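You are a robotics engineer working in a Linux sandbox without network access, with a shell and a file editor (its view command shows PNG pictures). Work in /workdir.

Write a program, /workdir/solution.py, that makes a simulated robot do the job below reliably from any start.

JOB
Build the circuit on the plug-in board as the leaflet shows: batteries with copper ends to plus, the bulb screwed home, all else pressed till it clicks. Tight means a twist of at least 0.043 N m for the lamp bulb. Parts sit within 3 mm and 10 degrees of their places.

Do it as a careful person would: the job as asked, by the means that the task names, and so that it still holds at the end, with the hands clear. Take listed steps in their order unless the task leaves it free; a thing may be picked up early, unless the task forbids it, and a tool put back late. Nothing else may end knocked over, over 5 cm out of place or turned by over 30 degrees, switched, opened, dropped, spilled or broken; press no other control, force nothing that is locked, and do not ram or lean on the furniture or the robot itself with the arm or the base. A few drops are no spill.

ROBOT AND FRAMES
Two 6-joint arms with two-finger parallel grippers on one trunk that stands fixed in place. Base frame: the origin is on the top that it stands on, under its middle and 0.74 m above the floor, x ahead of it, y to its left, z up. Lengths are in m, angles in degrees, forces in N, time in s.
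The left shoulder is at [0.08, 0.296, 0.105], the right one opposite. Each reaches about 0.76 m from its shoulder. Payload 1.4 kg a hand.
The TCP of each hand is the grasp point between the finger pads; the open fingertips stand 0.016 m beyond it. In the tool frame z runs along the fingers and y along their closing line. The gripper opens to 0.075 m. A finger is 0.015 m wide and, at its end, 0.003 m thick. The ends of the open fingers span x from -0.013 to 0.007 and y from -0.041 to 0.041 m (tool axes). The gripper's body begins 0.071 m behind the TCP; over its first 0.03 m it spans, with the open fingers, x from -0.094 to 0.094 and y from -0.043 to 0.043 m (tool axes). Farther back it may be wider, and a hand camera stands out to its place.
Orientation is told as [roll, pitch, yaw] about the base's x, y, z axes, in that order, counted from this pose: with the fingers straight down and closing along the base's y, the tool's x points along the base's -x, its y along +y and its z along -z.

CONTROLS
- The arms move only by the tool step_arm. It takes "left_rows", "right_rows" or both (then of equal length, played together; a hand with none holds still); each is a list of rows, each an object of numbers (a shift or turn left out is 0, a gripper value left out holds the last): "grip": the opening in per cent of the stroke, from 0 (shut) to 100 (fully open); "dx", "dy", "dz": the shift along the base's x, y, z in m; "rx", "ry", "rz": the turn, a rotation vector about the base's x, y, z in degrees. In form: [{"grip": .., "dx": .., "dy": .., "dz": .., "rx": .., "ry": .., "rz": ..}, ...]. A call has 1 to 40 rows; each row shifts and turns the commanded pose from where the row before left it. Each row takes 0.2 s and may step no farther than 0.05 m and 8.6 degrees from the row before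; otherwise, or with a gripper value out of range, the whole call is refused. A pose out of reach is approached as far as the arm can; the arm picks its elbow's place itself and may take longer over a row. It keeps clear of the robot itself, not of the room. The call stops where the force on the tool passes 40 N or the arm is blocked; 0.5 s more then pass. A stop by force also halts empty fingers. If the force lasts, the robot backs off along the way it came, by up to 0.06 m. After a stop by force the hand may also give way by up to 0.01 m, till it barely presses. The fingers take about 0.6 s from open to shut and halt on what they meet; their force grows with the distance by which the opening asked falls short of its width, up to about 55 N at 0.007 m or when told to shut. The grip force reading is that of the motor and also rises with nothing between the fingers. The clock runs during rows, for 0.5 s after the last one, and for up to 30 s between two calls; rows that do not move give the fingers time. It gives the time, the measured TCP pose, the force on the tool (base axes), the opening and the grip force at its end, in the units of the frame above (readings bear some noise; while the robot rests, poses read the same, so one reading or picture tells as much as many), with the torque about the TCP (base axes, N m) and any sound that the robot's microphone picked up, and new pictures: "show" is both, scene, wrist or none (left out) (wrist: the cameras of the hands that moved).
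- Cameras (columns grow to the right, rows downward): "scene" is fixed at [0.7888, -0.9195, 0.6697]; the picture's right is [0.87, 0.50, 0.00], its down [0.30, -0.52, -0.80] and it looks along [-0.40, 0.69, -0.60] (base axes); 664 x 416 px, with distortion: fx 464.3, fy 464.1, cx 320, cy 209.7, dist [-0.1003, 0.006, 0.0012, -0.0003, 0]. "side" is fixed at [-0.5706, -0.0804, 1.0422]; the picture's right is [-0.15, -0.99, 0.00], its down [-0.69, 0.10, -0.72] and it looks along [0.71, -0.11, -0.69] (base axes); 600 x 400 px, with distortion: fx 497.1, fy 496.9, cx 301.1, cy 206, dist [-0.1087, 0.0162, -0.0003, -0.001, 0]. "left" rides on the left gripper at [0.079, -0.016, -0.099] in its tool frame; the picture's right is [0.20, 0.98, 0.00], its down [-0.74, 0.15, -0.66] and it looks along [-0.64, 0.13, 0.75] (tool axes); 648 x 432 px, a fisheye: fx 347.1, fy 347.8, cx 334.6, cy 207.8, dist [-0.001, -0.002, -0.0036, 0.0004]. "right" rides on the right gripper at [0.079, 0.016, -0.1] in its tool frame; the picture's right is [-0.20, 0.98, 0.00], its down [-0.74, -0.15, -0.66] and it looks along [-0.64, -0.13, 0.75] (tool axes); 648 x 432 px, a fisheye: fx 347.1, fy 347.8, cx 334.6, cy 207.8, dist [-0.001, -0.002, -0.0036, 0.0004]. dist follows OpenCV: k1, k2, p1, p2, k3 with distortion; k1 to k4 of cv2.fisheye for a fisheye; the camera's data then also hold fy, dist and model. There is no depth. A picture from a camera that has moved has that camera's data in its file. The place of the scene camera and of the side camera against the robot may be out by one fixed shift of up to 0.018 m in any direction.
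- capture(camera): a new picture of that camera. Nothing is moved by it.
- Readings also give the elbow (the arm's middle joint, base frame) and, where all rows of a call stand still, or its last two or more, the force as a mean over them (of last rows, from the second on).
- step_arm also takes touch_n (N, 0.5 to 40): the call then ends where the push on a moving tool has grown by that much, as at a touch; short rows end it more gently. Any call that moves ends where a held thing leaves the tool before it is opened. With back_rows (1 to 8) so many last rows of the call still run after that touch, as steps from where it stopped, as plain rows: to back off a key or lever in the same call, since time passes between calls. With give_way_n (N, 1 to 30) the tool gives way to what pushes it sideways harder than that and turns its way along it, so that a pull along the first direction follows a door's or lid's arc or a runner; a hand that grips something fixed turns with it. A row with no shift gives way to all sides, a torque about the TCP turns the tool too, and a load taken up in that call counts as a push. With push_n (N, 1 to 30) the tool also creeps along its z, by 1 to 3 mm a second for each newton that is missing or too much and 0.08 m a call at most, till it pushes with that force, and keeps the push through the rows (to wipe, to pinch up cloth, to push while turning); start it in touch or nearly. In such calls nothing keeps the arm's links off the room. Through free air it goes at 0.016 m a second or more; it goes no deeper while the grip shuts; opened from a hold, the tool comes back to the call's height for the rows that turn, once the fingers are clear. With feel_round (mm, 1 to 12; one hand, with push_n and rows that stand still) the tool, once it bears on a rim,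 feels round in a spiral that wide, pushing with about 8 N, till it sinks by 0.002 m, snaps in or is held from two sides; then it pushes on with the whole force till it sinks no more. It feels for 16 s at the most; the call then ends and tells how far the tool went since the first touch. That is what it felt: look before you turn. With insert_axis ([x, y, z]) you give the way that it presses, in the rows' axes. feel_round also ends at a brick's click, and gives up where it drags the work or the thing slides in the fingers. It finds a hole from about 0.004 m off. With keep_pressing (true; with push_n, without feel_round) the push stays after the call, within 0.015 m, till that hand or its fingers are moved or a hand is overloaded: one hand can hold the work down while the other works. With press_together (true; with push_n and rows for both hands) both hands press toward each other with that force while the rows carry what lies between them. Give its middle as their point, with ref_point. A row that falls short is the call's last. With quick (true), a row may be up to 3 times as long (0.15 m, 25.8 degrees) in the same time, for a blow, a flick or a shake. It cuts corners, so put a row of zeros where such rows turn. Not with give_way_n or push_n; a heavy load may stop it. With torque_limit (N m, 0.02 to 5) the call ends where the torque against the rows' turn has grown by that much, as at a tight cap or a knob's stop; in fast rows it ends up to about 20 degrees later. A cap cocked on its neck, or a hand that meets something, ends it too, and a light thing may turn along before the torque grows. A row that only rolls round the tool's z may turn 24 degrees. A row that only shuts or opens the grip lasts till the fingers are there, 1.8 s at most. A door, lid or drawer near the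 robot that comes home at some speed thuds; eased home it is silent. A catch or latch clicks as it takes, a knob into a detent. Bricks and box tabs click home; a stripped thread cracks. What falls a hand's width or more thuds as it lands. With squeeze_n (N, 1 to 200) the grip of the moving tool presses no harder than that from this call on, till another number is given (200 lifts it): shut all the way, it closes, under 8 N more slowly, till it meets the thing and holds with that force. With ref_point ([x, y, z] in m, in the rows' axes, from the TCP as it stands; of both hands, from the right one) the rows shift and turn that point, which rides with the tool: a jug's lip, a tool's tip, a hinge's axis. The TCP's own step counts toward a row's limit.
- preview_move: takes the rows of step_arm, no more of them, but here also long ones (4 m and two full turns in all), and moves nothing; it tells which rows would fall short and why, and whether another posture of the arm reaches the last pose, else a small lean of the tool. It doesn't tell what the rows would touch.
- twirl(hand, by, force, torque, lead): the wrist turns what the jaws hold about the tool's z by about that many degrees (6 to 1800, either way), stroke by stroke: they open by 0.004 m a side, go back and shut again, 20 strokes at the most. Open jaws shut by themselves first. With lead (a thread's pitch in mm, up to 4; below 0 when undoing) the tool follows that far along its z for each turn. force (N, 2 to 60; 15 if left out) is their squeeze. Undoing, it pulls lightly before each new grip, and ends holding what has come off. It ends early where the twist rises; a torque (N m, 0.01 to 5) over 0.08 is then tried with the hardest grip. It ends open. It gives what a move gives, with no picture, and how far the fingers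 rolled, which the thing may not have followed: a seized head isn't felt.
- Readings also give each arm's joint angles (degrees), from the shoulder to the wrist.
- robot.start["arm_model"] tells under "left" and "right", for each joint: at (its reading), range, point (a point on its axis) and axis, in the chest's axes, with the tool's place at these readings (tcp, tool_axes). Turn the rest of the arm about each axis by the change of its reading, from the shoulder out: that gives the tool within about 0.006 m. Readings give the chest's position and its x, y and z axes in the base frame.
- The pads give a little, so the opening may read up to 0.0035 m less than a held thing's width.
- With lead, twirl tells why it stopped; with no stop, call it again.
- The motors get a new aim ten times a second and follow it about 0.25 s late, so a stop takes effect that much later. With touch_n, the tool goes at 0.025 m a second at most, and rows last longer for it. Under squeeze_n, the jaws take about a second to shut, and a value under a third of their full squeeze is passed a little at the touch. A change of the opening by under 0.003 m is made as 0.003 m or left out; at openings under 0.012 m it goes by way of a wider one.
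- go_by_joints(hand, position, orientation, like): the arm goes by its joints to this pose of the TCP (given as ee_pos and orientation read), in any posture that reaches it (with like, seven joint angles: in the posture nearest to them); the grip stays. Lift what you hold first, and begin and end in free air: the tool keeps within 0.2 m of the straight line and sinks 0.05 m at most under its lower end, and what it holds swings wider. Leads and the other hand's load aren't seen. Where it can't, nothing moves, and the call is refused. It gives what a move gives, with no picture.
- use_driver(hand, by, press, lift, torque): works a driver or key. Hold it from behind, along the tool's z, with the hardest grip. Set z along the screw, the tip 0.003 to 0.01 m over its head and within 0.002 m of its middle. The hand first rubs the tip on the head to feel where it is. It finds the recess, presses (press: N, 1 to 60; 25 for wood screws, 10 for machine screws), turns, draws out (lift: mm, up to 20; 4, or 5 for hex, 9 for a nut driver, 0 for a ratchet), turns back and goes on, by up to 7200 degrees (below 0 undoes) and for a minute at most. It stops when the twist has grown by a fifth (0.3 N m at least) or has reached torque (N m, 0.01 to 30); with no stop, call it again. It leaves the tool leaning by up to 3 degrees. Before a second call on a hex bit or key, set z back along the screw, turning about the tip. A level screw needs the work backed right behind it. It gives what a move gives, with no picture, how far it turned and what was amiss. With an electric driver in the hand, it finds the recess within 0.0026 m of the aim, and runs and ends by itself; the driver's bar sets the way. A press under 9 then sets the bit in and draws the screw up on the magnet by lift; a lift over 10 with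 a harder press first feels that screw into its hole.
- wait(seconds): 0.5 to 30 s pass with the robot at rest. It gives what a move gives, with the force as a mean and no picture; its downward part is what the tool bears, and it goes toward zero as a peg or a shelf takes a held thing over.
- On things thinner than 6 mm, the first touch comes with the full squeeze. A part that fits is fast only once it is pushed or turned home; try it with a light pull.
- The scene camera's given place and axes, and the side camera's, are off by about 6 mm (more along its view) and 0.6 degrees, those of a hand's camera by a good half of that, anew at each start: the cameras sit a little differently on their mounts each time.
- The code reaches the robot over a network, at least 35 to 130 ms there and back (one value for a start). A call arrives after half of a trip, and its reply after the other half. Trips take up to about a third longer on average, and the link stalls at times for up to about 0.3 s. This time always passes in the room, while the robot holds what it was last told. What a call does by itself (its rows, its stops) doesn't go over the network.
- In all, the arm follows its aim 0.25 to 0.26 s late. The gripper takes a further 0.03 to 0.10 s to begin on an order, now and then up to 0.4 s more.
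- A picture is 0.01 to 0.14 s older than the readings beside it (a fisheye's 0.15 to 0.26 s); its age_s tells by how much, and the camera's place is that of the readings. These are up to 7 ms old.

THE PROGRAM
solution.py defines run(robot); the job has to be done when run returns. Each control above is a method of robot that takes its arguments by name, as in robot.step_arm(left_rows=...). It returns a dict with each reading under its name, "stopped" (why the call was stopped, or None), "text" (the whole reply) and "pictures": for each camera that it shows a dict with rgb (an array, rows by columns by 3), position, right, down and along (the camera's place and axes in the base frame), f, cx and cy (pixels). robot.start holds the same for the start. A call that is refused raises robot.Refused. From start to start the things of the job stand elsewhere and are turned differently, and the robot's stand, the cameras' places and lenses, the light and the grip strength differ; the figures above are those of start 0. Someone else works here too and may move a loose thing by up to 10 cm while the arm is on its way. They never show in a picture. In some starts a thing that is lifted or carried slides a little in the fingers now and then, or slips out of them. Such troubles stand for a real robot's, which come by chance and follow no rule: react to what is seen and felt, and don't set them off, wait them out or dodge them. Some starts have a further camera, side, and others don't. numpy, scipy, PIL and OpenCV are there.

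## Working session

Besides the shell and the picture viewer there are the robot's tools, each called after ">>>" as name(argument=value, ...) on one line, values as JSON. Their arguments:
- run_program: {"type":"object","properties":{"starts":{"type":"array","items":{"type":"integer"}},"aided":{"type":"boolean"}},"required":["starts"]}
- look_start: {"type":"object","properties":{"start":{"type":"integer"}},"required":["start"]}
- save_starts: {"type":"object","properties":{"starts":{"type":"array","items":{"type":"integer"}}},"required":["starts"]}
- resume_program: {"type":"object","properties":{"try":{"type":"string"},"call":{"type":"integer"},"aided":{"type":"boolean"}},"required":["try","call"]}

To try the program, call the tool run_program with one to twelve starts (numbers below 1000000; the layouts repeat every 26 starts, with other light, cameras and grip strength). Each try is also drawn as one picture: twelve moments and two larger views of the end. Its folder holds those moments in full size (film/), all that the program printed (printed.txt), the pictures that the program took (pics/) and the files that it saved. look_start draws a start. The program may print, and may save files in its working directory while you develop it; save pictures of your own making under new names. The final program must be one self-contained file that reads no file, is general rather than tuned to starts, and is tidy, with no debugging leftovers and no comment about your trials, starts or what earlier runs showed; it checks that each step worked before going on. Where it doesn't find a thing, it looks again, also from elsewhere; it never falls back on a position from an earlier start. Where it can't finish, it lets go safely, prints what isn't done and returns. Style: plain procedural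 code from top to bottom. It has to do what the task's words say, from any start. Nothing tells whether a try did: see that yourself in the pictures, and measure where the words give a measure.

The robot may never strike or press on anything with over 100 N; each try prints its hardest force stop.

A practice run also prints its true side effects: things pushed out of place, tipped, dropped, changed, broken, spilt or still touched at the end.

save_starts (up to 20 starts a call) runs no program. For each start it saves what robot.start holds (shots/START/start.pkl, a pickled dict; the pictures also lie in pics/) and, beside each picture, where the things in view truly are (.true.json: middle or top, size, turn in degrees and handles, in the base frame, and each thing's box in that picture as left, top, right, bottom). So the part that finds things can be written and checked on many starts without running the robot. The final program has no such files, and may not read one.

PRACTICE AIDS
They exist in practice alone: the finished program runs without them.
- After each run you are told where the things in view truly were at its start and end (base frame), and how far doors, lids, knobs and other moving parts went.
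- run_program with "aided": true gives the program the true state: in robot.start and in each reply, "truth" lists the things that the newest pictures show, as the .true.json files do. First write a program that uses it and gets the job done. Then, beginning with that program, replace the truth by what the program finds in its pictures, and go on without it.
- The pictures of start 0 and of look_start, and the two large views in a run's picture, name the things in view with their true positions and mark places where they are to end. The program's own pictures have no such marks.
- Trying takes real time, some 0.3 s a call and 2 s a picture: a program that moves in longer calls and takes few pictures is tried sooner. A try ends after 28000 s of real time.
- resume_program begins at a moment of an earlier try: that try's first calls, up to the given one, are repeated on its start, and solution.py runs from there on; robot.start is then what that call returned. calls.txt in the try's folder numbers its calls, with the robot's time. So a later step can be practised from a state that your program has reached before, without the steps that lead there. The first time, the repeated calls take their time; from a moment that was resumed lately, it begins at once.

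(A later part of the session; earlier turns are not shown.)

```bash
cd /workdir/dev && cat p3_*.py p4_*.py
```

```text
# ---------------------------------------------------------------- seeing

NAMES = list(COLOURS)
SHINY = ("steel", "brass", "gold")
SHADING = 0.4  # weight of brightness against hue
FAINT = 0.11  # colours whose tones differ by less are much alike


def tone(rgb):
    """Colour in coordinates whose differences don't depend on the light's strength or cast."""
    mix = np.array([[SHADING / 3] * 3, [0.5, -0.5, 0], [0.25, 0.25, -0.5]], np.float32)
    return np.log(np.asarray(rgb, np.float32) + 15) @ mix.T


TONES = tone([COLOURS[name] for name in NAMES])


def given_pose(picture):
    u, _, v = np.linalg.svd(np.c_[picture["right"], picture["down"], picture["along"]])
    pose = shift(*picture["position"])
    pose[:3, :3] = u @ v
    return pose


def make_view(picture, pose, hand=()):
    rgb = picture["rgb"].astype(np.float32)
    return SimpleNamespace(rgb=rgb, tone=tone(cv2.GaussianBlur(rgb, (0, 0), 0.7)), pose=pose, hand=list(hand),
                           focal=np.array([picture["f"], picture["fy"]]), size=np.array(rgb.shape[1::-1]),
                           centre=np.array([picture["cx"], picture["cy"]]), dist=np.array(picture["dist"], float),
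                           fisheye=picture["model"] == "fisheye")


def project(view, points):
    """Pixels of points of the base frame; far outside the picture for points that the lens can't see."""
    x, y, z = np.moveaxis(carry(inverse(view.pose), points), -1, 0)
    k, r = view.dist, np.hypot(x, y) + 1e-9
    angle = np.arctan2(r, z)
    if view.fisheye:
        a = angle ** 2
        scale = angle * (1 + a * (k[0] + a * (k[1] + a * (k[2] + a * k[3])))) / r
        u, v = x * scale, y * scale
    else:
        x, y = x / np.maximum(z, 1e-3), y / np.maximum(z, 1e-3)
        a = x * x + y * y
        scale = 1 + a * (k[0] + a * (k[1] + a * k[4]))
        u = x * scale + 2 * k[2] * x * y + k[3] * (a + 2 * x * x)
        v = y * scale + 2 * k[3] * x * y + k[2] * (a + 2 * y * y)
    return np.where((angle < (1.35 if view.fisheye else 0.95))[..., None],
                    np.stack([u, v], -1) * view.focal + view.centre, -1e4)


def sight_lines(view, pixels):
    lens = np.array([[view.focal[0], 0, view.centre[0]], [0, view.focal[1], view.centre[1]], [0, 0, 1]])
    undistort = cv2.fisheye.undistortPoints if view.fisheye else cv2.undistortPoints
    flat = undistort(np.array(pixels, float).reshape(-1, 1, 2), lens, view.dist)[:, 0]
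    lines = np.c_[flat, np.ones(len(flat))]
    return lines / np.linalg.norm(lines, axis=1)[:, None] @ view.pose[:3, :3].T


def on_level(view, pixel, height):
    line = sight_lines(view, pixel)[0]
    return view.pose[:3, 3] + line * (height - view.pose[2, 3]) / min(line[2], -1e-3)


def in_picture(view, pixels, border=0):
    return ((pixels >= border) & (pixels <= view.size - 1 - border)).all(-1)


def sample(image, pixels):
    grid = np.ascontiguousarray(pixels.reshape(len(pixels), -1, 2), np.float32)
    values = cv2.remap(image, grid, None, cv2.INTER_LINEAR, borderMode=cv2.BORDER_REPLICATE)
    return values.reshape(pixels.shape[:-1] + image.shape[2:])


def cast(origin, lines, scene):
    """Distance and colour of the first solid that each line meets; the table where it meets none."""
    distance, colour = np.full(len(lines), 9.0), np.zeros(len(lines), int)
    for pose, shape in scene:
        start, way = carry(inverse(pose), origin), lines @ pose[:3, :3]
        for part in shape:
            to_middle = part.middle - start
            near = np.flatnonzero(to_middle @ to_middle - (way @ to_middle) ** 2 < part.radius ** 2)
            if len(near):
                slope = way[near] @ part.planes[:, :3].T + 1e-12
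                cut = -(part.planes[:, :3] @ start + part.planes[:, 3]) / slope
                enter, leave = np.where(slope < 0, cut, -9).max(1), np.where(slope > 0, cut, 9).min(1)
                hit = (enter < leave) & (enter > 0) & (enter < distance[near])
                distance[near[hit]], colour[near[hit]] = enter[hit], NAMES.index(part.colour)
    return distance, colour


def outline(view, group, others=(), spacing=3.0):
    """Points on the visible borders between the colours of a group of (pose, shape), among other such things."""
    eye = view.pose[:3, 3]
    points, ways, outward, colours, mirrored = [], [], [], [], []
    for pose, shape in group:
        local_eye = carry(inverse(pose), eye)
        for part in shape:
            distance = np.linalg.norm(local_eye - part.middle)
            if part.printed and part.width * view.focal[0] < 1.8 * distance:
                continue
            facing = np.einsum("esk,ek->es", part.sides, local_eye - part.ends[:, 0]) / distance
            rim = (facing[:, 0] > part.gloss) != (facing[:, 1] > part.gloss)
            first, along = part.ends[rim, 0], part.ends[rim, 1] - part.ends[rim, 0]
            length = np.linalg.norm(along, axis=1)
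            steps = length * view.focal[0] / np.linalg.norm(local_eye - first - along / 2, axis=1) / spacing
            total = np.r_[0, np.cumsum(steps)]
            marks = np.arange(0.5, total[-1])
            edge = np.searchsorted(total, marks) - 1
            local = first[edge] + along[edge] * ((marks - total[edge]) / steps[edge])[:, None]
            points.append(carry(pose, local))
            ways.append(along[edge] / length[edge, None] @ pose[:3, :3].T)
            outward.append((local - part.corners.mean(0)) @ pose[:3, :3].T)
            colours.append(np.full(len(edge), NAMES.index(part.colour)))
            mirrored.append(facing[rim].min(1)[edge] > 0)
    points, ways, outward, colours, mirrored = (np.concatenate(a) for a in (points, ways, outward, colours, mirrored))
    pixels = project(view, points)
    normals = (project(view, points + 1e-4 * ways) - pixels)[:, ::-1] * (1, -1)
    normals /= np.linalg.norm(normals, axis=1)[:, None] + 1e-12
    normals *= np.sign(((project(view, points + 0.01 * outward) - pixels) * normals).sum(1))[:, None]
    keep = in_picture(view, pixels, 3)
    points, pixels, normals, colours, mirrored = (a[keep] for a in (points, pixels, normals, colours, mirrored))
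    behind, keep = colours, np.zeros(len(points), bool)
    if len(points):
        probes = pixels[:, None] + normals[:, None] * np.array([-0.4, 1.0, -4, 4, 9])[:, None]
        depth, seen = cast(eye, sight_lines(view, probes), [*group, *others, *view.hand])
        depth, seen = depth.reshape(-1, 5) - np.linalg.norm(points - eye, axis=1)[:, None], seen.reshape(-1, 5)
        behind = np.where(mirrored, seen[:, 4], seen[:, 1])
        keep = (seen[:, 0] == colours) & (depth[:, :2].min(1) > -0.006) & (seen[:, :4] != NAMES.index("hand")).all(1)
        keep &= np.linalg.norm(TONES[colours] - TONES[behind], axis=1) > (0.01 if view.fisheye else FAINT)
    return SimpleNamespace(points=points[keep], pixels=pixels[keep], normals=normals[keep], colours=colours[keep],
                           step=(TONES[colours] - TONES[behind])[keep])


def agreement(border, inner, outer):
    """How well pairs of tones across each border point show the expected step, from 0 to about 1.

    Between colours that are much alike, shading decides the step, so any step will do.
    """
    size = np.linalg.norm(border.step, axis=1)[:, None]
    found = inner - outer
    whole = np.linalg.norm(found, axis=2)
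    along = np.einsum("nkc,nc->nk", found, border.step / size)
    across = np.sqrt(np.maximum(whole ** 2 - along ** 2, 0))
    return np.where(size > FAINT, np.maximum(along - 0.5 * across, 0) / size, whole / 0.18)


def find_edges(view, border, reach):
    """Offset along each normal to the best edge within reach, and that edge's strength."""
    offsets = np.arange(-reach - 1.5, reach + 1.6, 0.5)
    line = border.pixels[:, None] + border.normals[:, None] * offsets[:, None]
    aside = border.normals[:, None, ::-1] * (1, -1)
    tones = sum(sample(view.tone, line + k * aside) for k in (-1, 0, 1)) / 3
    strength = agreement(border, tones[:, :-6], tones[:, 6:])
    best = (strength * np.exp(-0.3 * (offsets[3:-3] / reach) ** 2)).argmax(1)
    rows, offset = np.arange(len(best)), offsets[best + 3]
    window = np.arange(-2, 2.1, 0.5)
    for _ in range(2):
        line = border.pixels[:, None] + border.normals[:, None] * (offset[:, None] + window)[..., None]
        rgb = sum(sample(view.rgb, line + k * aside) for k in (-1, 0, 1))
        way = rgb[:, :3].sum(1) - rgb[:, -3:].sum(1)
        slope = np.maximum(np.einsum("nkc,nc->nk", rgb[:, :-1] - rgb[:, 1:], way), 0) ** 2 + 1e-9
        offset = offset + slope @ (window[1:] - 0.25) / slope.sum(1)
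    return offset, strength[rows, best]


def fit(view, pose, members, doubt, others=(), reaches=(8, 5, 3, 2), expected=None):
    """Fits a rigid group of (offset, shape) to the picture, from a pose with this doubt in its own axes.

    Gives the pose, the share of the outline that was found, the number of outline points and the information matrix.
    """
    expected = pose if expected is None else expected
    result = SimpleNamespace(pose=pose, share=0.0, count=0, information=np.zeros((6, 6)))
    for reach in reaches:
        border = outline(view, [(pose @ offset, shape) for offset, shape in members], others)
        if len(border.points) < 8:
            return result
        offset, strength = find_edges(view, border, reach)
        goal = (border.pixels * border.normals).sum(1) + offset
        local = carry(inverse(pose), border.points)
        trust = np.clip((strength - 0.15) / 0.3, 0, 1)

        def misses(trial):
            return (project(view, carry(trial, local)) * border.normals).sum(1) - goal

        slopes = np.stack([misses(pose @ from_vector(1e-5 * axis)) - misses(pose) for axis in np.eye(6)], 1) / 1e-5
        for width in np.geomspace(reach, max(0.5, reach / 5), 5):
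            miss = misses(pose)
            weight = trust / (1 + (miss / width) ** 2) ** 2 / max(1.0, reach / 3) ** 2
            information = slopes.T @ (slopes * weight[:, None])
            pull = slopes.T @ (weight * miss) + to_vector(inverse(expected) @ pose) / doubt ** 2
            pose = pose @ from_vector(-np.linalg.solve(information + np.diag(doubt ** -2.0), pull))
        found = (trust > 0.3) & (abs(misses(pose)) < 1.2)
        result = SimpleNamespace(pose=pose, share=found.mean(), count=len(found), information=information)
    return result



# ---------------------------------------------------------------- finding things anywhere on the table

CELL = 0.005
TABLE = np.stack(np.meshgrid(np.arange(-0.2, 0.95, CELL), np.arange(-0.95, 0.95, CELL), indexing="ij"), -1)
ON_TABLE = spread(10, 10, 0.3, 0.2, 0.2, 6)


def likeness(tones, colour):
    """How much each tone looks like this colour, from 0 to 1; the hue has to suit better than the saturation."""
    light, *chroma = TONES[NAMES.index(colour)]
    saturation = np.hypot(*chroma)
    a, b = chroma / saturation if saturation > 0.01 else (0, 1)
    tolerance = 0.07 if colour == "black" else 0.035
    misses = [(tones[..., 0] - light) / (0.08 if colour == "white" else 0.16),
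              (tones[..., 1] * a + tones[..., 2] * b - saturation) / (tolerance + 0.3 * saturation),
              (tones[..., 1] * b - tones[..., 2] * a) / (tolerance + (0.35 if colour == "green" else 0.1) * saturation)]
    return np.exp(-0.5 * sum(miss ** 2 for miss in misses)).astype(np.float32)


def scattered(points, count):
    chosen, distance = [], np.linalg.norm(points - points.mean(0), axis=1)
    for _ in range(count):
        chosen.append(points[distance.argmax()])
        distance = np.minimum(distance, np.linalg.norm(points - chosen[-1], axis=1))
    return chosen


def probes(members):
    """Points of the top of a group, and of the table round it, by colour."""
    corners = np.vstack([carry(offset, part.corners) for offset, shape in members for part in shape])
    axes = [np.arange(low - 0.016, high + 0.017, 0.002) for low, high in zip(corners.min(0), corners.max(0))]
    ground = np.stack(np.meshgrid(axes[0], axes[1], [0], indexing="ij"), -1)[:, :, 0]
    distance, seen = cast(np.array([0, 0, 5]), np.reshape(ground - (0, 0, 5), (-1, 3)) / 5, members)
    bare = (seen == 0).reshape(ground.shape[:2])
    heights = (5 - distance).reshape(bare.shape)[tuple(distance_transform_edt(bare, return_indices=True)[1])]
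    points = (ground + np.where(bare & (heights < 0.04), 0, heights)[..., None] * (0, 0, 1)).reshape(-1, 3)
    by_colour = {}
    for index in np.unique(seen):
        inside = cv2.erode(np.uint8(seen == index).reshape(ground.shape[:2]), np.ones((4, 4), np.uint8)).ravel() > 0
        if inside.sum() > 3 and NAMES[index] not in SHINY:
            by_colour[NAMES[index]] = scattered(points[inside], 30)
    return by_colour


def candidates(view, members, count, near=None, within=0.15):
    """The poses on the table at which the picture's colours suit a group best."""
    margin, layers, terms = 64, {}, []
    coarse = np.stack(np.meshgrid(*(np.arange(1.5, side, 4) for side in view.size)), -1)
    hidden = cast(view.pose[:3, 3], sight_lines(view, coarse), view.hand)[1].reshape(coarse.shape[:2])
    hidden = cv2.resize(np.uint8(hidden), tuple(view.size), interpolation=cv2.INTER_NEAREST) > 0
    for colour, points in probes(members).items():
        likely = 1 - likeness(view.tone, members[0][1][0].colour) if colour == "table" else likeness(view.tone, colour)
        likely[hidden] = 0.35
        for x, y, z in points:
            level = round(z / 0.008) * 0.008
            if (colour, level) not in layers:
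                pixels = project(view, np.dstack([TABLE, np.full(TABLE.shape[:2], level)]))
                layer = np.where(in_picture(view, pixels), sample(likely, pixels), 0.35).astype(np.float32)
                layers[colour, level] = np.pad(layer, margin)
            terms.append((layers[colour, level], (x, y, 0)))
    rows, columns = TABLE.shape[:2]
    yaws = np.arange(0, 360, 10)
    score = np.zeros((len(yaws), rows, columns), np.float32)
    for k, yaw in enumerate(yaws):
        cells = np.round(carry(turn("z", yaw), [point for _, point in terms]) / CELL).astype(int) + margin
        for (layer, _), (i, j, _) in zip(terms, cells):
            score[k] += layer[i:i + rows, j:j + columns]
    if near is not None:
        score *= np.linalg.norm(TABLE - near[:2], axis=2) < within
    poses = []
    for _ in range(count):
        k, i, j = np.unravel_index(score.argmax(), score.shape)
        poses.append(shift(*TABLE[i, j]) @ turn("z", yaws[k]))
        score[np.arange(k - 2, k + 3) % len(yaws), max(i - 4, 0):i + 5, max(j - 4, 0):j + 5] = 0
    return poses


def aligned(view, pose, members, others=(), span=30):
    """The pose, moved across the line of sight to where the outline suits the picture best."""
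    border = outline(view, [(pose @ offset, shape) for offset, shape in members], others, spacing=4)
    if len(border.points) < 8:
        return pose
    steps = np.linspace(-span, span, 2 * min(span, 20) + 1)
    moves = np.stack(np.meshgrid(steps, steps), -1).reshape(-1, 2)
    pixels, across = border.pixels[:, None] + moves, 2.5 * border.normals[:, None]
    score = np.minimum(agreement(border, sample(view.tone, pixels - across), sample(view.tone, pixels + across)), 0.7)
    middle, eye = border.points.mean(0), view.pose[:3, 3]
    line = sight_lines(view, project(view, middle) + moves[score.mean(0).argmax()])[0]
    return shift(*(eye + line * np.linalg.norm(middle - eye) - middle)) @ pose


def covered(view, group, others):
    """For pixels where a group is to be seen: their tones, its colours there, and the colours of what it hides."""
    corners = project(view, np.vstack([carry(pose, part.corners) for pose, shape in group for part in shape]))
    low, high = np.clip([corners.min(0), corners.max(0)], 0, view.size - 1)
    pixels = np.stack(np.meshgrid(*np.linspace(low, high, 50).T), -1).reshape(-1, 2)
    lines = sight_lines(view, pixels)
    distance, own = cast(view.pose[:3, 3], lines, group)
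    depth, hidden = cast(view.pose[:3, 3], lines, [*others, *view.hand])
    shown = (distance < depth) & (high > low).all()
    return sample(view.tone, pixels)[shown], own[shown], hidden[shown]


def colour_match(view, pose, members, others=()):
    """The mean share, over a group's main colours, of pixels that show the colour expected there."""
    tones, own, _ = covered(view, [(pose @ offset, shape) for offset, shape in members], others)
    shares = [(likeness(tones[own == index], NAMES[index]) > 0.1).mean() for index in np.unique(own)
              if NAMES[index] not in SHINY and (own == index).sum() > 60]
    return np.mean(shares) if shares else 0.0


def see_through(view, group, others):
    """The share of a group's pixels that show the wood or the board behind it rather than the group."""
    tones, own, hidden = covered(view, group, others)
    fits = np.array([likeness(tones, name) for name in NAMES])
    telling = np.isin(np.array(NAMES)[hidden], ("wood", "white")) & (np.linalg.norm(TONES[own] - TONES[hidden], axis=1) > FAINT)
    bare = fits[hidden, np.arange(len(own))] > np.maximum(fits[own, np.arange(len(own))], 0.05)
    return bare[telling].mean() if telling.sum() > 150 else 0.0
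```

```bash
cd /workdir/dev && cat p5_*.py
```

```text
# ---------------------------------------------------------------- what is known of the robot and the table

# Doubts about an arm: joint offsets (deg), lean of its foot (rad), camera mount (m, rad), sag (deg per m of lever).
ARM_DOUBT = np.r_[1, 2, 2, 2, 3, 3, 0.02, 0.02, spread(3, 3, 3, 0.4, 0.4, 0.4), 2, 2, 4, 4]
MAST = [rod(110, 0, 110, "hand"), rod(60, 0, 900, "hand")]
OTHER_ARM = [box(100, 110, -110, 310, "hand")], [box(350, 100, -40, 110, "hand", x=125)], [box(200, 140, -250, 20, "hand")]


def new_thing(job, kind, pose, base=None):
    """A thing whose pose is counted from its base, which is another thing, an arm's tool or None for the table."""
    job.things.append(SimpleNamespace(kind=kind, pose=pose, base=base, origin=(pose, base), sure=False, seated=False,
                                      home=False, presses=0, failed=[], due=None))
    return job.things[-1]


def forget(job, thing):
    job.things = [other for other in job.things if other is not thing]


def lose(job, part, reason):
    """Notes that a part has to be looked for, and gives the trouble to raise."""
    put(part, place(part), None)
    part.seated = part.home = False
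    forget(job, part)
    job.lost.append(part)
    return Trouble(f"the {part.kind} {reason}")


def place(thing):
    return thing.pose if thing.base is None else place(thing.base) @ thing.pose


def put(thing, pose, base):
    thing.pose, thing.base = pose if base is None else inverse(place(base)) @ pose, base


def family(job, thing):
    return [thing] + [member for child in job.things if child.base is thing for member in family(job, child)]


def group(job, thing):
    """A thing and all that it carries, as (offset, shape)."""
    return [(inverse(place(thing)) @ place(member), SHAPES[member.kind]) for member in family(job, thing)]


def scene(job, without=()):
    return [(place(thing), SHAPES[thing.kind]) for thing in job.things if not any(thing is other for other in without)]


def corners_of(kind, pose):
    return carry(pose, np.vstack([part.corners for part in SHAPES[kind]]))


def overlaps(job, kind, pose, without=()):
    """Tells whether a thing at this pose would have its middle in a known thing."""
    middle = np.array([carry(pose, SHAPES[kind][0].middle)])
    solids = [(at, shape) for at, shape in scene(job, without) if shape is not SHAPES["leaflet"]]
    return bool(solids) and distances(faces_of(solids), middle)[0] < (0.025 if kind in SEATS else 0.002)


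def held(job, arm):
    return [thing for thing in job.things if thing.base is arm]


def read_tool(reading, hand):
    pose = shift(*reading[hand + "_ee_pos"])
    pose[:3, :3] = Rotation.from_euler("xyz", reading[hand + "_orientation"], degrees=True).as_matrix()
    return pose @ FINGERS_DOWN


def foot_lean(hand, errors):
    return shift(*arm_foot(hand)) @ from_vector([0, 0, 0, errors[6], errors[7], 0]) @ shift(*-arm_foot(hand))


def joint_errors(hand, q, errors):
    """By how much the joints truly stand off their readings."""
    *joints, tool = arm_frames(hand, q)
    weight = carry(tool, (-0.03, 0, -0.1))
    axes = [joint[:3, 1] for joint in joints[:3]] + [joints[3][:3, 2] * SIDE[hand]]
    levers = [axis[1] * (weight - joint[:3, 3])[0] - axis[0] * (weight - joint[:3, 3])[1]
              for axis, joint in zip(axes, joints)]
    return errors[:6] + np.r_[0, errors[14:] * levers, 0]


def true_tool(hand, q, errors):
    return foot_lean(hand, errors) @ tool_pose(hand, q + joint_errors(hand, q, errors))


def posture(arm, pose, margin=3.0):
    """The joint readings at which the tool truly has this pose; None if it is out of reach."""
    q = joint_angles(arm.hand, inverse(foot_lean(arm.hand, arm.errors)) @ pose)
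    if q is None:
        return None
    q = q - joint_errors(arm.hand, q - arm.errors[:6], arm.errors)
    return q if (q > JOINT_LOW + margin).all() and (q < JOINT_HIGH - margin).all() and q[2] > 26 + margin else None


def take_reading(job, reading):
    for arm in job.arms.values():
        arm.read = read_tool(reading, arm.hand)
        arm.q = joint_angles(arm.hand, arm.read)
        if arm.q is None:
            arm.q = np.delete(reading[arm.hand + "_joint angles"], 2)
        arm.pose, arm.gap = true_tool(arm.hand, arm.q, arm.errors), reading[arm.hand + "_finger_gap"]
    job.reading = reading
    return reading


def new_job(robot):
    job = SimpleNamespace(robot=robot, things=[], lost=[], arms={}, landmarks=0, sounds="",
                          cameras={name: given_pose(picture) for name, picture in robot.start["pictures"].items()
                                   if name not in SIDE})
    for hand in SIDE:
        mount = inverse(read_tool(robot.start, hand)) @ given_pose(robot.start["pictures"][hand])
        job.arms[hand] = SimpleNamespace(hand=hand, base=None, errors=np.zeros(len(ARM_DOUBT)), mount=mount,
                                         sightings=[])
    take_reading(job, robot.start)
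    for arm in job.arms.values():
        arm.aim = arm.q
    return job


# ---------------------------------------------------------------- keeping clear

def line_of(start, end, count, radius):
    return np.c_[np.linspace(start, end, count), np.full(count, radius)]


# Balls (x, y, z, radius) that cover one finger, and the rest of the hand, in the tool's frame.
FINGER_BALLS = np.vstack([line_of((5, 1, 14.5), (5, 3, -10), 8, 1.5), line_of((-3, 1, 14.5), (-19, 3, -10), 8, 1.5),
                          line_of((0, 2, 4), (-6, 4, -10), 4, 2.5), line_of((3, 5, -15), (0, 17, -51), 7, 5),
                          line_of((-19, 5, -15), (-41, 17, -51), 7, 5), line_of((-4, 15, -64), (-84, 15, -64), 6, 13)]) / 1000
FINGERTIPS = np.flatnonzero(np.tile(FINGER_BALLS[:, 2], 2) > 0)
HAND_BALLS = np.vstack([line_of((-44, -45, -92), (-44, 45, -92), 4, 26), line_of((-44, 0, -112), (-44, 0, -166), 3, 42),
                        line_of((0, 0, -115), (70, 0, -105), 5, 12), line_of((80, -14, -103), (80, 14, -103), 2, 14)]) / 1000


def balls(arm, q, gap, load=()):
    """Centres and radii of balls that cover the hand, its load of (offset, shape) and the forearm."""
    _, elbow, forearm, wrist, tool = (foot_lean(arm.hand, arm.errors) @ frame
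                                      for frame in arm_frames(arm.hand, q + arm.errors[:6]))
    finger = FINGER_BALLS + (0, gap / 2, 0, 0)
    hand = np.vstack([finger, finger * (1, -1, 1, 1), HAND_BALLS] +
                     [np.c_[carry(offset, part.corners[::4]), np.zeros(len(part.corners[::4]))]
                      for offset, shape in load for part in shape])
    hand[:, :3] = carry(tool, hand[:, :3])
    return hand, np.vstack([line_of(elbow[:3, 3], forearm[:3, 3], 5, 0.06), [*wrist[:3, 3], 0.055]]), elbow[:3, 3]


def faces_of(solids):
    """The faces of a list of (pose, shape), and the index of the first face of each solid."""
    planes = [part.planes @ inverse(pose) for pose, shape in solids for part in shape if not part.printed]
    return np.vstack(planes), np.cumsum([0] + [len(faces) for faces in planes[:-1]])


def obstacles(job, arm, without=()):
    """The faces of all that this arm must not touch."""
    other = job.arms["left" if arm.hand == "right" else "right"]
    solids = scene(job, [*without, *held(job, arm)]) + [(np.eye(4), MAST)]
    shoulder, elbow, *_ = arm_frames(other.hand, other.q)
    return faces_of([*solids, *zip((shoulder, elbow, other.pose), OTHER_ARM)])


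def distances(walls, points):
    planes, firsts = walls
    return np.maximum.reduceat(points @ planes[:, :3].T + planes[:, 3], firsts, axis=1).min(1)


def rooms(walls, arm, q, gap, load=(), grace=0.0):
    """The room round the whole arm, and round the hand's body alone; the fingertips are given some grace."""
    hand, forearm, elbow = balls(arm, q, gap, load)
    hand[FINGERTIPS, 3] -= grace
    both, foot = np.vstack([hand, forearm]), arm_foot(arm.hand)
    room = np.minimum(distances(walls, both[:, :3]), both[:, 2]) - both[:, 3]
    own = np.vstack([np.linspace(foot * (1, 1, 0), foot, 4), np.linspace(foot, elbow, 8)])
    to_itself = min((np.linalg.norm(hand[:, None, :3] - own, axis=2).min(1) - hand[:, 3]).min() - 0.035,
                    np.linalg.norm(forearm[-1, :3] - foot) - 0.162)
    return min(room.min(), to_itself), room[2 * len(FINGER_BALLS):][:len(HAND_BALLS)].min()


def clearance(walls, arm, q, gap, load=()):
    return rooms(walls, arm, q, gap, load)[0]


def route(job, arm, goal):
    """Postures by which the arm gets to the goal without coming closer to anything than it has to."""
    walls, load = obstacles(job, arm), [(thing.pose, SHAPES[thing.kind]) for thing in held(job, arm)]
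    ends = [(q, clearance(walls, arm, q, arm.gap, load)) for q in (arm.q, goal)]

    def free(a, b, berth):
        steps = np.linspace(a, b, int(abs(b - a).max() / 2.5) + 3)[1:-1]
        for q in steps[np.argsort(abs(np.linspace(-1, 1, len(steps))))]:
            wanted = min(berth, *(room - 0.002 + 0.0006 * abs(q - end).max() for end, room in ends))
            if clearance(walls, arm, q, arm.gap, load) < wanted:
                return False
        return True

    def raised(q, lift, fold):
        return np.clip(q - np.array([0, lift + fold, -1.3 * fold, 0.3 * fold, 0, 0]), JOINT_LOW + 4, JOINT_HIGH - 4)

    choices = [[]]
    for lift, fold in ((5, 0), (10, 0), (5, 10), (18, 0), (10, 20), (30, 0), (20, 35), (45, 10)):
        choices += [[raised((arm.q + goal) / 2, lift, fold)], [raised(arm.q, lift, fold), raised(goal, lift, fold)]]
    high = [np.r_[q[0], -25, 115, 60, 90, q[5]] for q in (arm.q, goal)]
    choices += [high, [raised(arm.q, 15, 5), *high, raised(goal, 15, 5)]]
    random = np.random.default_rng(0)
    for berth in (0.025, 0.014, 0.006):
        for path in ([arm.q, *vias, goal] for vias in choices):
            if all(free(a, b, berth) for a, b in zip(path, path[1:])):
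                return path[1:]
        trees = [[arm.q]], [[goal]]
        for _ in range(0 if berth > 0.02 else 250):
            q = arm.q + random.random() * (goal - arm.q) + random.normal((0, -5, 0, 0, 0, 0), (6, 15, 15, 15, 15, 30))
            q = np.clip(q, np.maximum(JOINT_LOW + 4, (-180, -45, 30, -90, 0, -180)), JOINT_HIGH - 4)
            for tree in trees:
                path = min(tree, key=lambda path: abs(path[-1] - q).max())
                tree += [path + [q]] if free(path[-1], q, berth) else []
            if trees[0][-1][-1] is trees[1][-1][-1]:
                return trees[0][-1][1:] + trees[1][-1][-2::-1]
    return None


# ---------------------------------------------------------------- moving

def rows_between(poses):
    steps = [difference(a, b) for a, b in zip(poses, poses[1:])]
    return [dict(zip(("dx", "dy", "dz", "rx", "ry", "rz"), map(float, np.r_[step[:3], np.degrees(step[3:])])))
            for step in steps]


def play(job, arm, rows, **options):
    """Runs rows, notes what is heard, and tells whether they ran to their end."""
    for first in range(0, len(rows), 40):
        reading = take_reading(job, job.robot.step_arm(**{arm.hand + "_rows": rows[first:first + 40]}, **options))
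        job.sounds += str(reading.get("heard") or "")
        if reading["stopped"]:
            arm.aim = arm.q
        for part in held(job, arm):
            if arm.gap < 0.006 or "left the tool" in str(reading["stopped"]):
                raise lose(job, part, "slipped out")
        if reading["stopped"]:
            return False
    return True


def move(job, arm, *postures, pace=0.012, touching=False, **options):
    """Moves straight in the joints through these postures, by so many m a row; tells whether nothing stopped it.

    The rows start from the arm's aim: where it is when free, which makes up for its lag, or where it would be
    if it weren't touching something.
    """
    poses, start = [tool_pose(arm.hand, arm.aim)], arm.aim
    for goal in postures:
        if goal is None:
            raise Trouble("a place is out of reach")
        for count in range(1, 200):
            leg = [tool_pose(arm.hand, q) for q in np.linspace(start, goal, count + 1)]
            if (np.max([apart(a, b) for a, b in zip(leg, leg[1:])], axis=0) < (pace, 8)).all():
                break
        poses, start = poses + leg[1:], goal
    arrived = play(job, arm, rows_between(poses) + [{}], **options)
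    arm.aim = start if arrived and touching else arm.q
    return arrived


def travel(job, arm, goal):
    """Takes the arm to a posture by a free way."""
    path = None if goal is None else route(job, arm, goal)
    if path is None:
        raise Trouble("there is no free way")
    if not move(job, arm, *path, pace=0.04) or abs(arm.q - goal).max() > 10:
        raise Trouble("the arm was stopped on its way")


def slide(job, arm, pose, **options):
    return move(job, arm, posture(arm, pose, -5.0), **options)


def open_to(job, arm, gap):
    play(job, arm, [{"grip": float(np.clip(100 * gap / STROKE, 0, 100))}])


def raised_posture(arm):
    """The arm drawn up over its foot, where it hides nothing and is in nobody's way."""
    return np.r_[arm.q[0], -15, 45, 80, 90, 0]


def bearing_of(arm, point):
    way = point[:2] - arm_foot(arm.hand)[:2]
    return np.degrees(np.arctan2(way[1], way[0]))
```

```bash
cd /workdir/dev && cat p6_*.py
```

```text
# ---------------------------------------------------------------- looking and calibrating

ROUGH, FAIR, CLOSE = spread(15, 15, 15, 4, 4, 6), spread(8, 8, 4, 1, 1, 4), spread(3, 3, 2, 0.5, 0.5, 2)
BACKLASH = spread(0.7, 0.7, 0.7, 0.2, 0.2, 0.2)


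def camera_mount(arm, errors):
    return arm.mount @ from_vector(errors[8:14])


def look(job, arm):
    picture = job.robot.capture(camera=arm.hand)["pictures"][arm.hand]
    return make_view(picture, arm.pose @ camera_mount(arm, arm.errors), hand_shapes(arm.pose, arm.gap))


def fixed_views(job):
    for name, pose in job.cameras.items():
        yield make_view(job.robot.capture(camera=name)["pictures"][name], pose)


def weights(information, floor):
    return np.linalg.cholesky(np.linalg.inv(4 * np.linalg.inv(information + 1e-2 * np.eye(6)) + np.diag(floor ** 2))).T


def level(pose):
    return shift(pose[0, 3], pose[1, 3]) @ turn("z", heading(pose))


def calibrate(job, arm):
    """Finds the errors of the arm with which all sightings of a landmark agree and lie flat on the table."""
    marks = {mark: level(true_tool(arm.hand, q, arm.errors) @ camera_mount(arm, arm.errors) @ seen)
             for mark, q, seen, _ in arm.sightings}
    size = len(ARM_DOUBT)

    def misses(unknowns):
        errors, moves = unknowns[:size] * ARM_DOUBT, dict(zip(marks, unknowns[size:].reshape(-1, 3)))
        mount = camera_mount(arm, errors)
        out = [unknowns[:size]]
        for mark, q, seen, weight in arm.sightings:
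            landmark = marks[mark] @ shift(*moves[mark][:2] / 100) @ turn("z", moves[mark][2])
            out.append(weight @ to_vector(inverse(landmark) @ true_tool(arm.hand, q, errors) @ mount @ seen))
        return np.concatenate(out)

    start = np.r_[arm.errors / ARM_DOUBT, np.zeros(3 * len(marks))]
    arm.errors = least_squares(misses, start, loss="soft_l1", f_scale=2, max_nfev=12, ftol=1e-4).x[:size] * ARM_DOUBT
    take_reading(job, job.reading)


def learn(job, arm, view, thing, found):
    """Adds a sighting of a thing that stands on the table to the arm's calibration."""
    seen = inverse(view.pose) @ found.pose
    arm.sightings.append((thing.mark, arm.q, seen, weights(found.information, BACKLASH)))
    calibrate(job, arm)
    view.pose, view.hand = arm.pose @ camera_mount(arm, arm.errors), hand_shapes(arm.pose, arm.gap)
    thing.pose = view.pose @ seen


def merit(found):
    return found.share * found.colour * np.sqrt(found.count)


def credible(found):
    return found is not None and found.count > 45 and found.share > 0.45 and found.colour > 0.45


def refit(view, pose, members, doubt, others=(), span=0):
    """Fits a group that is expected within so many pixels of a pose, and judges its colours too."""
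    start = aligned(view, pose, members, others, span) if span else pose
    reaches = (16, 10, 6, 4, 3, 2) if doubt[5] > 0.1 and doubt[0] > 0.01 else (7, 5, 3, 2, 2) if view.fisheye else (4, 3, 2)
    found = fit(view, start, members, doubt, others, reaches)
    found.colour = colour_match(view, found.pose, members, others)
    return found


def detect(view, members, doubt, others=(), near=None, within=0.15, hints=()):
    """The best pose on the table for a group in this picture; None if it isn't there."""
    poses = candidates(view, members, 4, near, within)
    poses += [poses[0] @ turn("z", 180)] + [aligned(view, hint, members, others, 70) for hint in hints]
    found = max((refit(view, pose, members, doubt, others) for pose in poses), key=merit)
    return found if credible(found) else None


def stocked(kind):
    return [(np.eye(4), SHAPES[kind])] + [(shift(x / 1000, y / 1000, z / 1000), SHAPES[part])
                                          for part, x, y, z in SEATS[kind]]


def new_landmark(job, thing):
    """From here on, sightings of this thing aren't compared with the earlier ones."""
    job.landmarks += 1
    thing.mark = job.landmarks


def vantages(job, arm, point, distances=(0.2, 0.25, 0.32)):
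    """Free postures over all low things from which the hand's camera looks at a point, the best first."""
    walls, out = obstacles(job, arm), []
    for distance, tilt, side in product(distances, (0, 12, 25, 40), range(-80, 81, 20)):
        tool = shift(*point) @ turn("z", bearing_of(arm, point) + side) @ turn("y", -tilt) @ FINGERS_DOWN
        tool = tool @ shift(*-(arm.mount[:3, 3] + distance * np.array([-0.42, 0, 0.91])))
        q = posture(arm, tool, 5.0)
        if q is not None and tool[2, 3] > 0.12 and clearance(walls, arm, q, arm.gap) > 0.02:
            out.append((tilt + abs(side) / 2 + 300 * abs(distance - distances[0]), q))
    return [q for _, q in sorted(out, key=lambda pair: pair[0])]


def views_from(job, arm, postures):
    for q in postures:
        try:
            travel(job, arm, q)
        except Trouble:
            continue
        yield look(job, arm)


def lookouts(arm):
    """Postures close to the arm's foot, from where it points now toward the other arm."""
    poses = [shift(*arm_foot(arm.hand)[:2], 0.15) @ turn("z", -SIDE[arm.hand] * inward) @ shift(0.18) @ turn("y", -8)
             for inward in np.arange(arm.q[0], 60, 30)]
    return [posture(arm, pose @ FINGERS_DOWN) for pose in poses]


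def assume_leaflet(job, board):
    """Keeps the arm out of all the room behind the board till the leaflet has been seen."""
    job.things = [thing for thing in job.things if thing.kind != "leaflet"]
    for x in (-0.06, 0.06):
        new_thing(job, "leaflet", level(board) @ shift(x, 0.21))


def find_board(job, views):
    """Finds the board with the camera of the nearer hand, and gives that arm."""
    guesses = [found.pose for view in views if (found := detect(view, stocked("board"), ON_TABLE))][:1]
    middle = guesses[0][:3, 3] if guesses else np.array([0.3, -0.01, 0])
    for arm in sorted(job.arms.values(), key=lambda arm: np.linalg.norm(middle - arm_foot(arm.hand))):
        postures = lookouts(arm)
        hints = [guess @ turn("z", yaw + off) for guess in guesses for yaw in (0, 180) for off in (-5, 0, 5)]
        if guesses:
            assume_leaflet(job, max(hints[1::3], key=lambda hint: hint[:3, 1] @ (middle - arm_foot(arm.hand))))
            postures = vantages(job, arm, middle, (0.27, 0.22, 0.32))[:3] + postures
        for view in views_from(job, arm, postures):
            found = detect(view, stocked("board"), ROUGH, hints=hints)
            if found and found.count > 400:
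                job.board = new_thing(job, "board", found.pose)
                new_landmark(job, job.board)
                learn(job, arm, view, job.board, found)
                assume_leaflet(job, job.board.pose)
                return arm
        travel(job, arm, raised_posture(arm))
    raise Trouble("the board can't be found")


def study_board(job, arm):
    """Calibrates the arm with pictures of the board from postures as different as can be; gives these pictures."""
    board, views, chosen = job.board, [], [arm.q]
    choices = np.array([q for x in (-0.07, 0.07) for y in (-0.04, 0.03)
                        for q in vantages(job, arm, carry(board.pose, (x, y, 0.02)), (0.22, 0.3))])
    for _ in range(12):
        novelty = np.linalg.norm((choices[:, None] - np.array(chosen)) * (2, 1, 1, 1, 1, 0.6), axis=2).min(1)
        chosen.append(choices[novelty.argmax()])
    for view in views_from(job, arm, chosen[1:]):
        found = refit(view, board.pose, group(job, board), ROUGH, span=60)
        if credible(found):
            learn(job, arm, view, board, found)
            views.append((view, inverse(board.pose) @ view.pose))
        if len(views) >= 7:
            break
    for view, from_board in views:
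        view.hand = [(board.pose @ from_board @ inverse(view.pose) @ pose, shape) for pose, shape in view.hand]
        view.pose = board.pose @ from_board
    return [view for view, _ in views]


def tie_cameras(job, views):
    """Shifts the fixed cameras so that they see the board where the hand's camera does."""
    for name, view in zip(job.cameras, views):
        found = detect(view, stocked("board"), ON_TABLE, near=job.board.pose[:3, 3], within=0.08)
        if found:
            seen = min((level(found.pose) @ turn("z", yaw) for yaw in (0, 180)), key=lambda pose: apart(pose, job.board.pose)[1])
            job.cameras[name] = view.pose = level(job.board.pose) @ inverse(seen) @ view.pose


def find_leaflet(job, views):
    behind, best = level(job.board.pose) @ shift(y=0.26), []
    for view in views:
        found = detect(view, stocked("leaflet"), FAIR if view.fisheye else ON_TABLE, near=behind[:3, 3], within=0.22)
        if found and apart(found.pose, behind)[1] < 45:
            best.append(found)
    if best:
        job.things = [thing for thing in job.things if thing.kind != "leaflet"]
        new_thing(job, "leaflet", level(max(best, key=merit).pose))


def search_views(job, arm, near=None):
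    """Ever more pictures: of a given place, from the fixed cameras, and of all the table within reach."""
    if near is not None:
        yield from views_from(job, arm, vantages(job, arm, near, (0.3, 0.25, 0.2))[:1])
    travel(job, arm, raised_posture(arm))
    yield from list(fixed_views(job))
    foot, ahead = arm_foot(arm.hand) * (1, 1, 0), bearing_of(arm, job.board.pose[:3, 3])
    points = [foot + carry(turn("z", ahead + side), (radius, 0, 0.02))
              for radius in (0.25, 0.42, 0.6) for side in range(-75, 76, 25)]
    points.sort(key=lambda point: np.linalg.norm(point - (job.board.pose[:3, 3] if near is None else near)))
    for point in points:
        yield from views_from(job, arm, vantages(job, arm, point, (0.3, 0.25, 0.2))[:1])


def find_holders(job, arm, views):
    """Finds the holders, each with its parts in their seats, and makes sure of each from close by."""
    missing = [kind for kind in SEATS if SEATS[kind]]
    for view in chain(views, search_views(job, arm)):
        for kind in list(missing):
            found = detect(view, stocked(kind), FAIR if view.fisheye else ON_TABLE)
            if found and found.share > 0.55 and found.colour > 0.55 and not overlaps(job, kind, found.pose):
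                holder = new_thing(job, kind, level(found.pose))
                for (offset, _), (part, *_) in zip(stocked(kind)[1:], SEATS[kind]):
                    new_thing(job, part, offset, holder)
                if confirm(job, arm, holder):
                    missing.remove(kind)
                    continue
                for thing in family(job, holder):
                    forget(job, thing)
        if not missing:
            return
    raise Trouble(f"the {missing[0]} can't be found")


def survey(job):
    """Finds everything and calibrates the arm that is to work; gives that arm."""
    for arm in job.arms.values():
        move(job, arm, raised_posture(arm), pace=0.04)
    views = list(fixed_views(job))
    arm = find_board(job, views)
    close_views = study_board(job, arm)
    tie_cameras(job, views)
    find_leaflet(job, views + close_views)
    find_holders(job, arm, views + close_views)
    return arm


# ---------------------------------------------------------------- keeping track of things

def root(thing):
    return thing if thing.base is None else root(thing.base)


def plain(found):
    return credible(found) and found.share > 0.65


def follow(job, view, thing):
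    """Corrects the pose of the board or a holder from a picture; gives the fit, or None if the thing isn't seen."""
    members, others = group(job, thing), scene(job, family(job, thing))
    found = refit(view, thing.pose, members, CLOSE, others)
    if not plain(found):
        found = max(found, refit(view, thing.pose, members, FAIR, others, span=40), key=merit)
    if not plain(found):
        moved = detect(view, members, FAIR, others, near=thing.pose[:3, 3])
        if moved and merit(moved) > 1.15 * merit(found) and apart(moved.pose, thing.pose)[1] < 80:
            found = found if overlaps(job, thing.kind, moved.pose, family(job, thing)) else moved
    if not credible(found):
        return None
    thing.pose = found.pose
    return found


def refit_part(job, view, part, frame, doubt, span=0):
    """Fits a part with a doubt that is told in the axes of another frame."""
    offset = inverse(frame) @ place(part)
    found = refit(view, frame, [(offset, SHAPES[part.kind])], doubt, scene(job, [part]), span)
    found.pose = found.pose @ offset
    return found


def confirm(job, arm, thing):
    """Looks at the board or a holder from close by, where it is thought to be; gives the picture if it is there."""
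    postures = vantages(job, arm, thing.pose[:3, 3])
    for view in views_from(job, arm, postures[:1] + postures[3:4]):
        found = follow(job, view, thing)
        if found and not overlaps(job, thing.kind, found.pose, family(job, thing)):
            new_landmark(job, thing)
            learn(job, arm, view, thing, found)
            for other in job.things:
                if other.kind in SEATS and other is not thing and in_picture(view, project(view, other.pose[:3, 3]), 40):
                    found = refit(view, other.pose, group(job, other), FAIR, scene(job, family(job, other)), span=20)
                    other.pose = found.pose if plain(found) else other.pose
            return view
    return None


def inspect(job, arm, thing):
    """Makes sure of where the board or a holder stands, and searches for it if need be; gives a close picture."""
    pose, close = thing.pose, confirm(job, arm, thing)
    for view in () if close else search_views(job, arm, pose[:3, 3]):
        found = detect(view, group(job, thing), FAIR if view.fisheye else ON_TABLE)
        if found and not overlaps(job, thing.kind, found.pose, family(job, thing)):
            thing.pose = level(found.pose)
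            if close := confirm(job, arm, thing):
                break
            thing.pose = pose
    if not close:
        raise Trouble(f"the {thing.kind} can't be found")
    thing.sure = True
    return close
```

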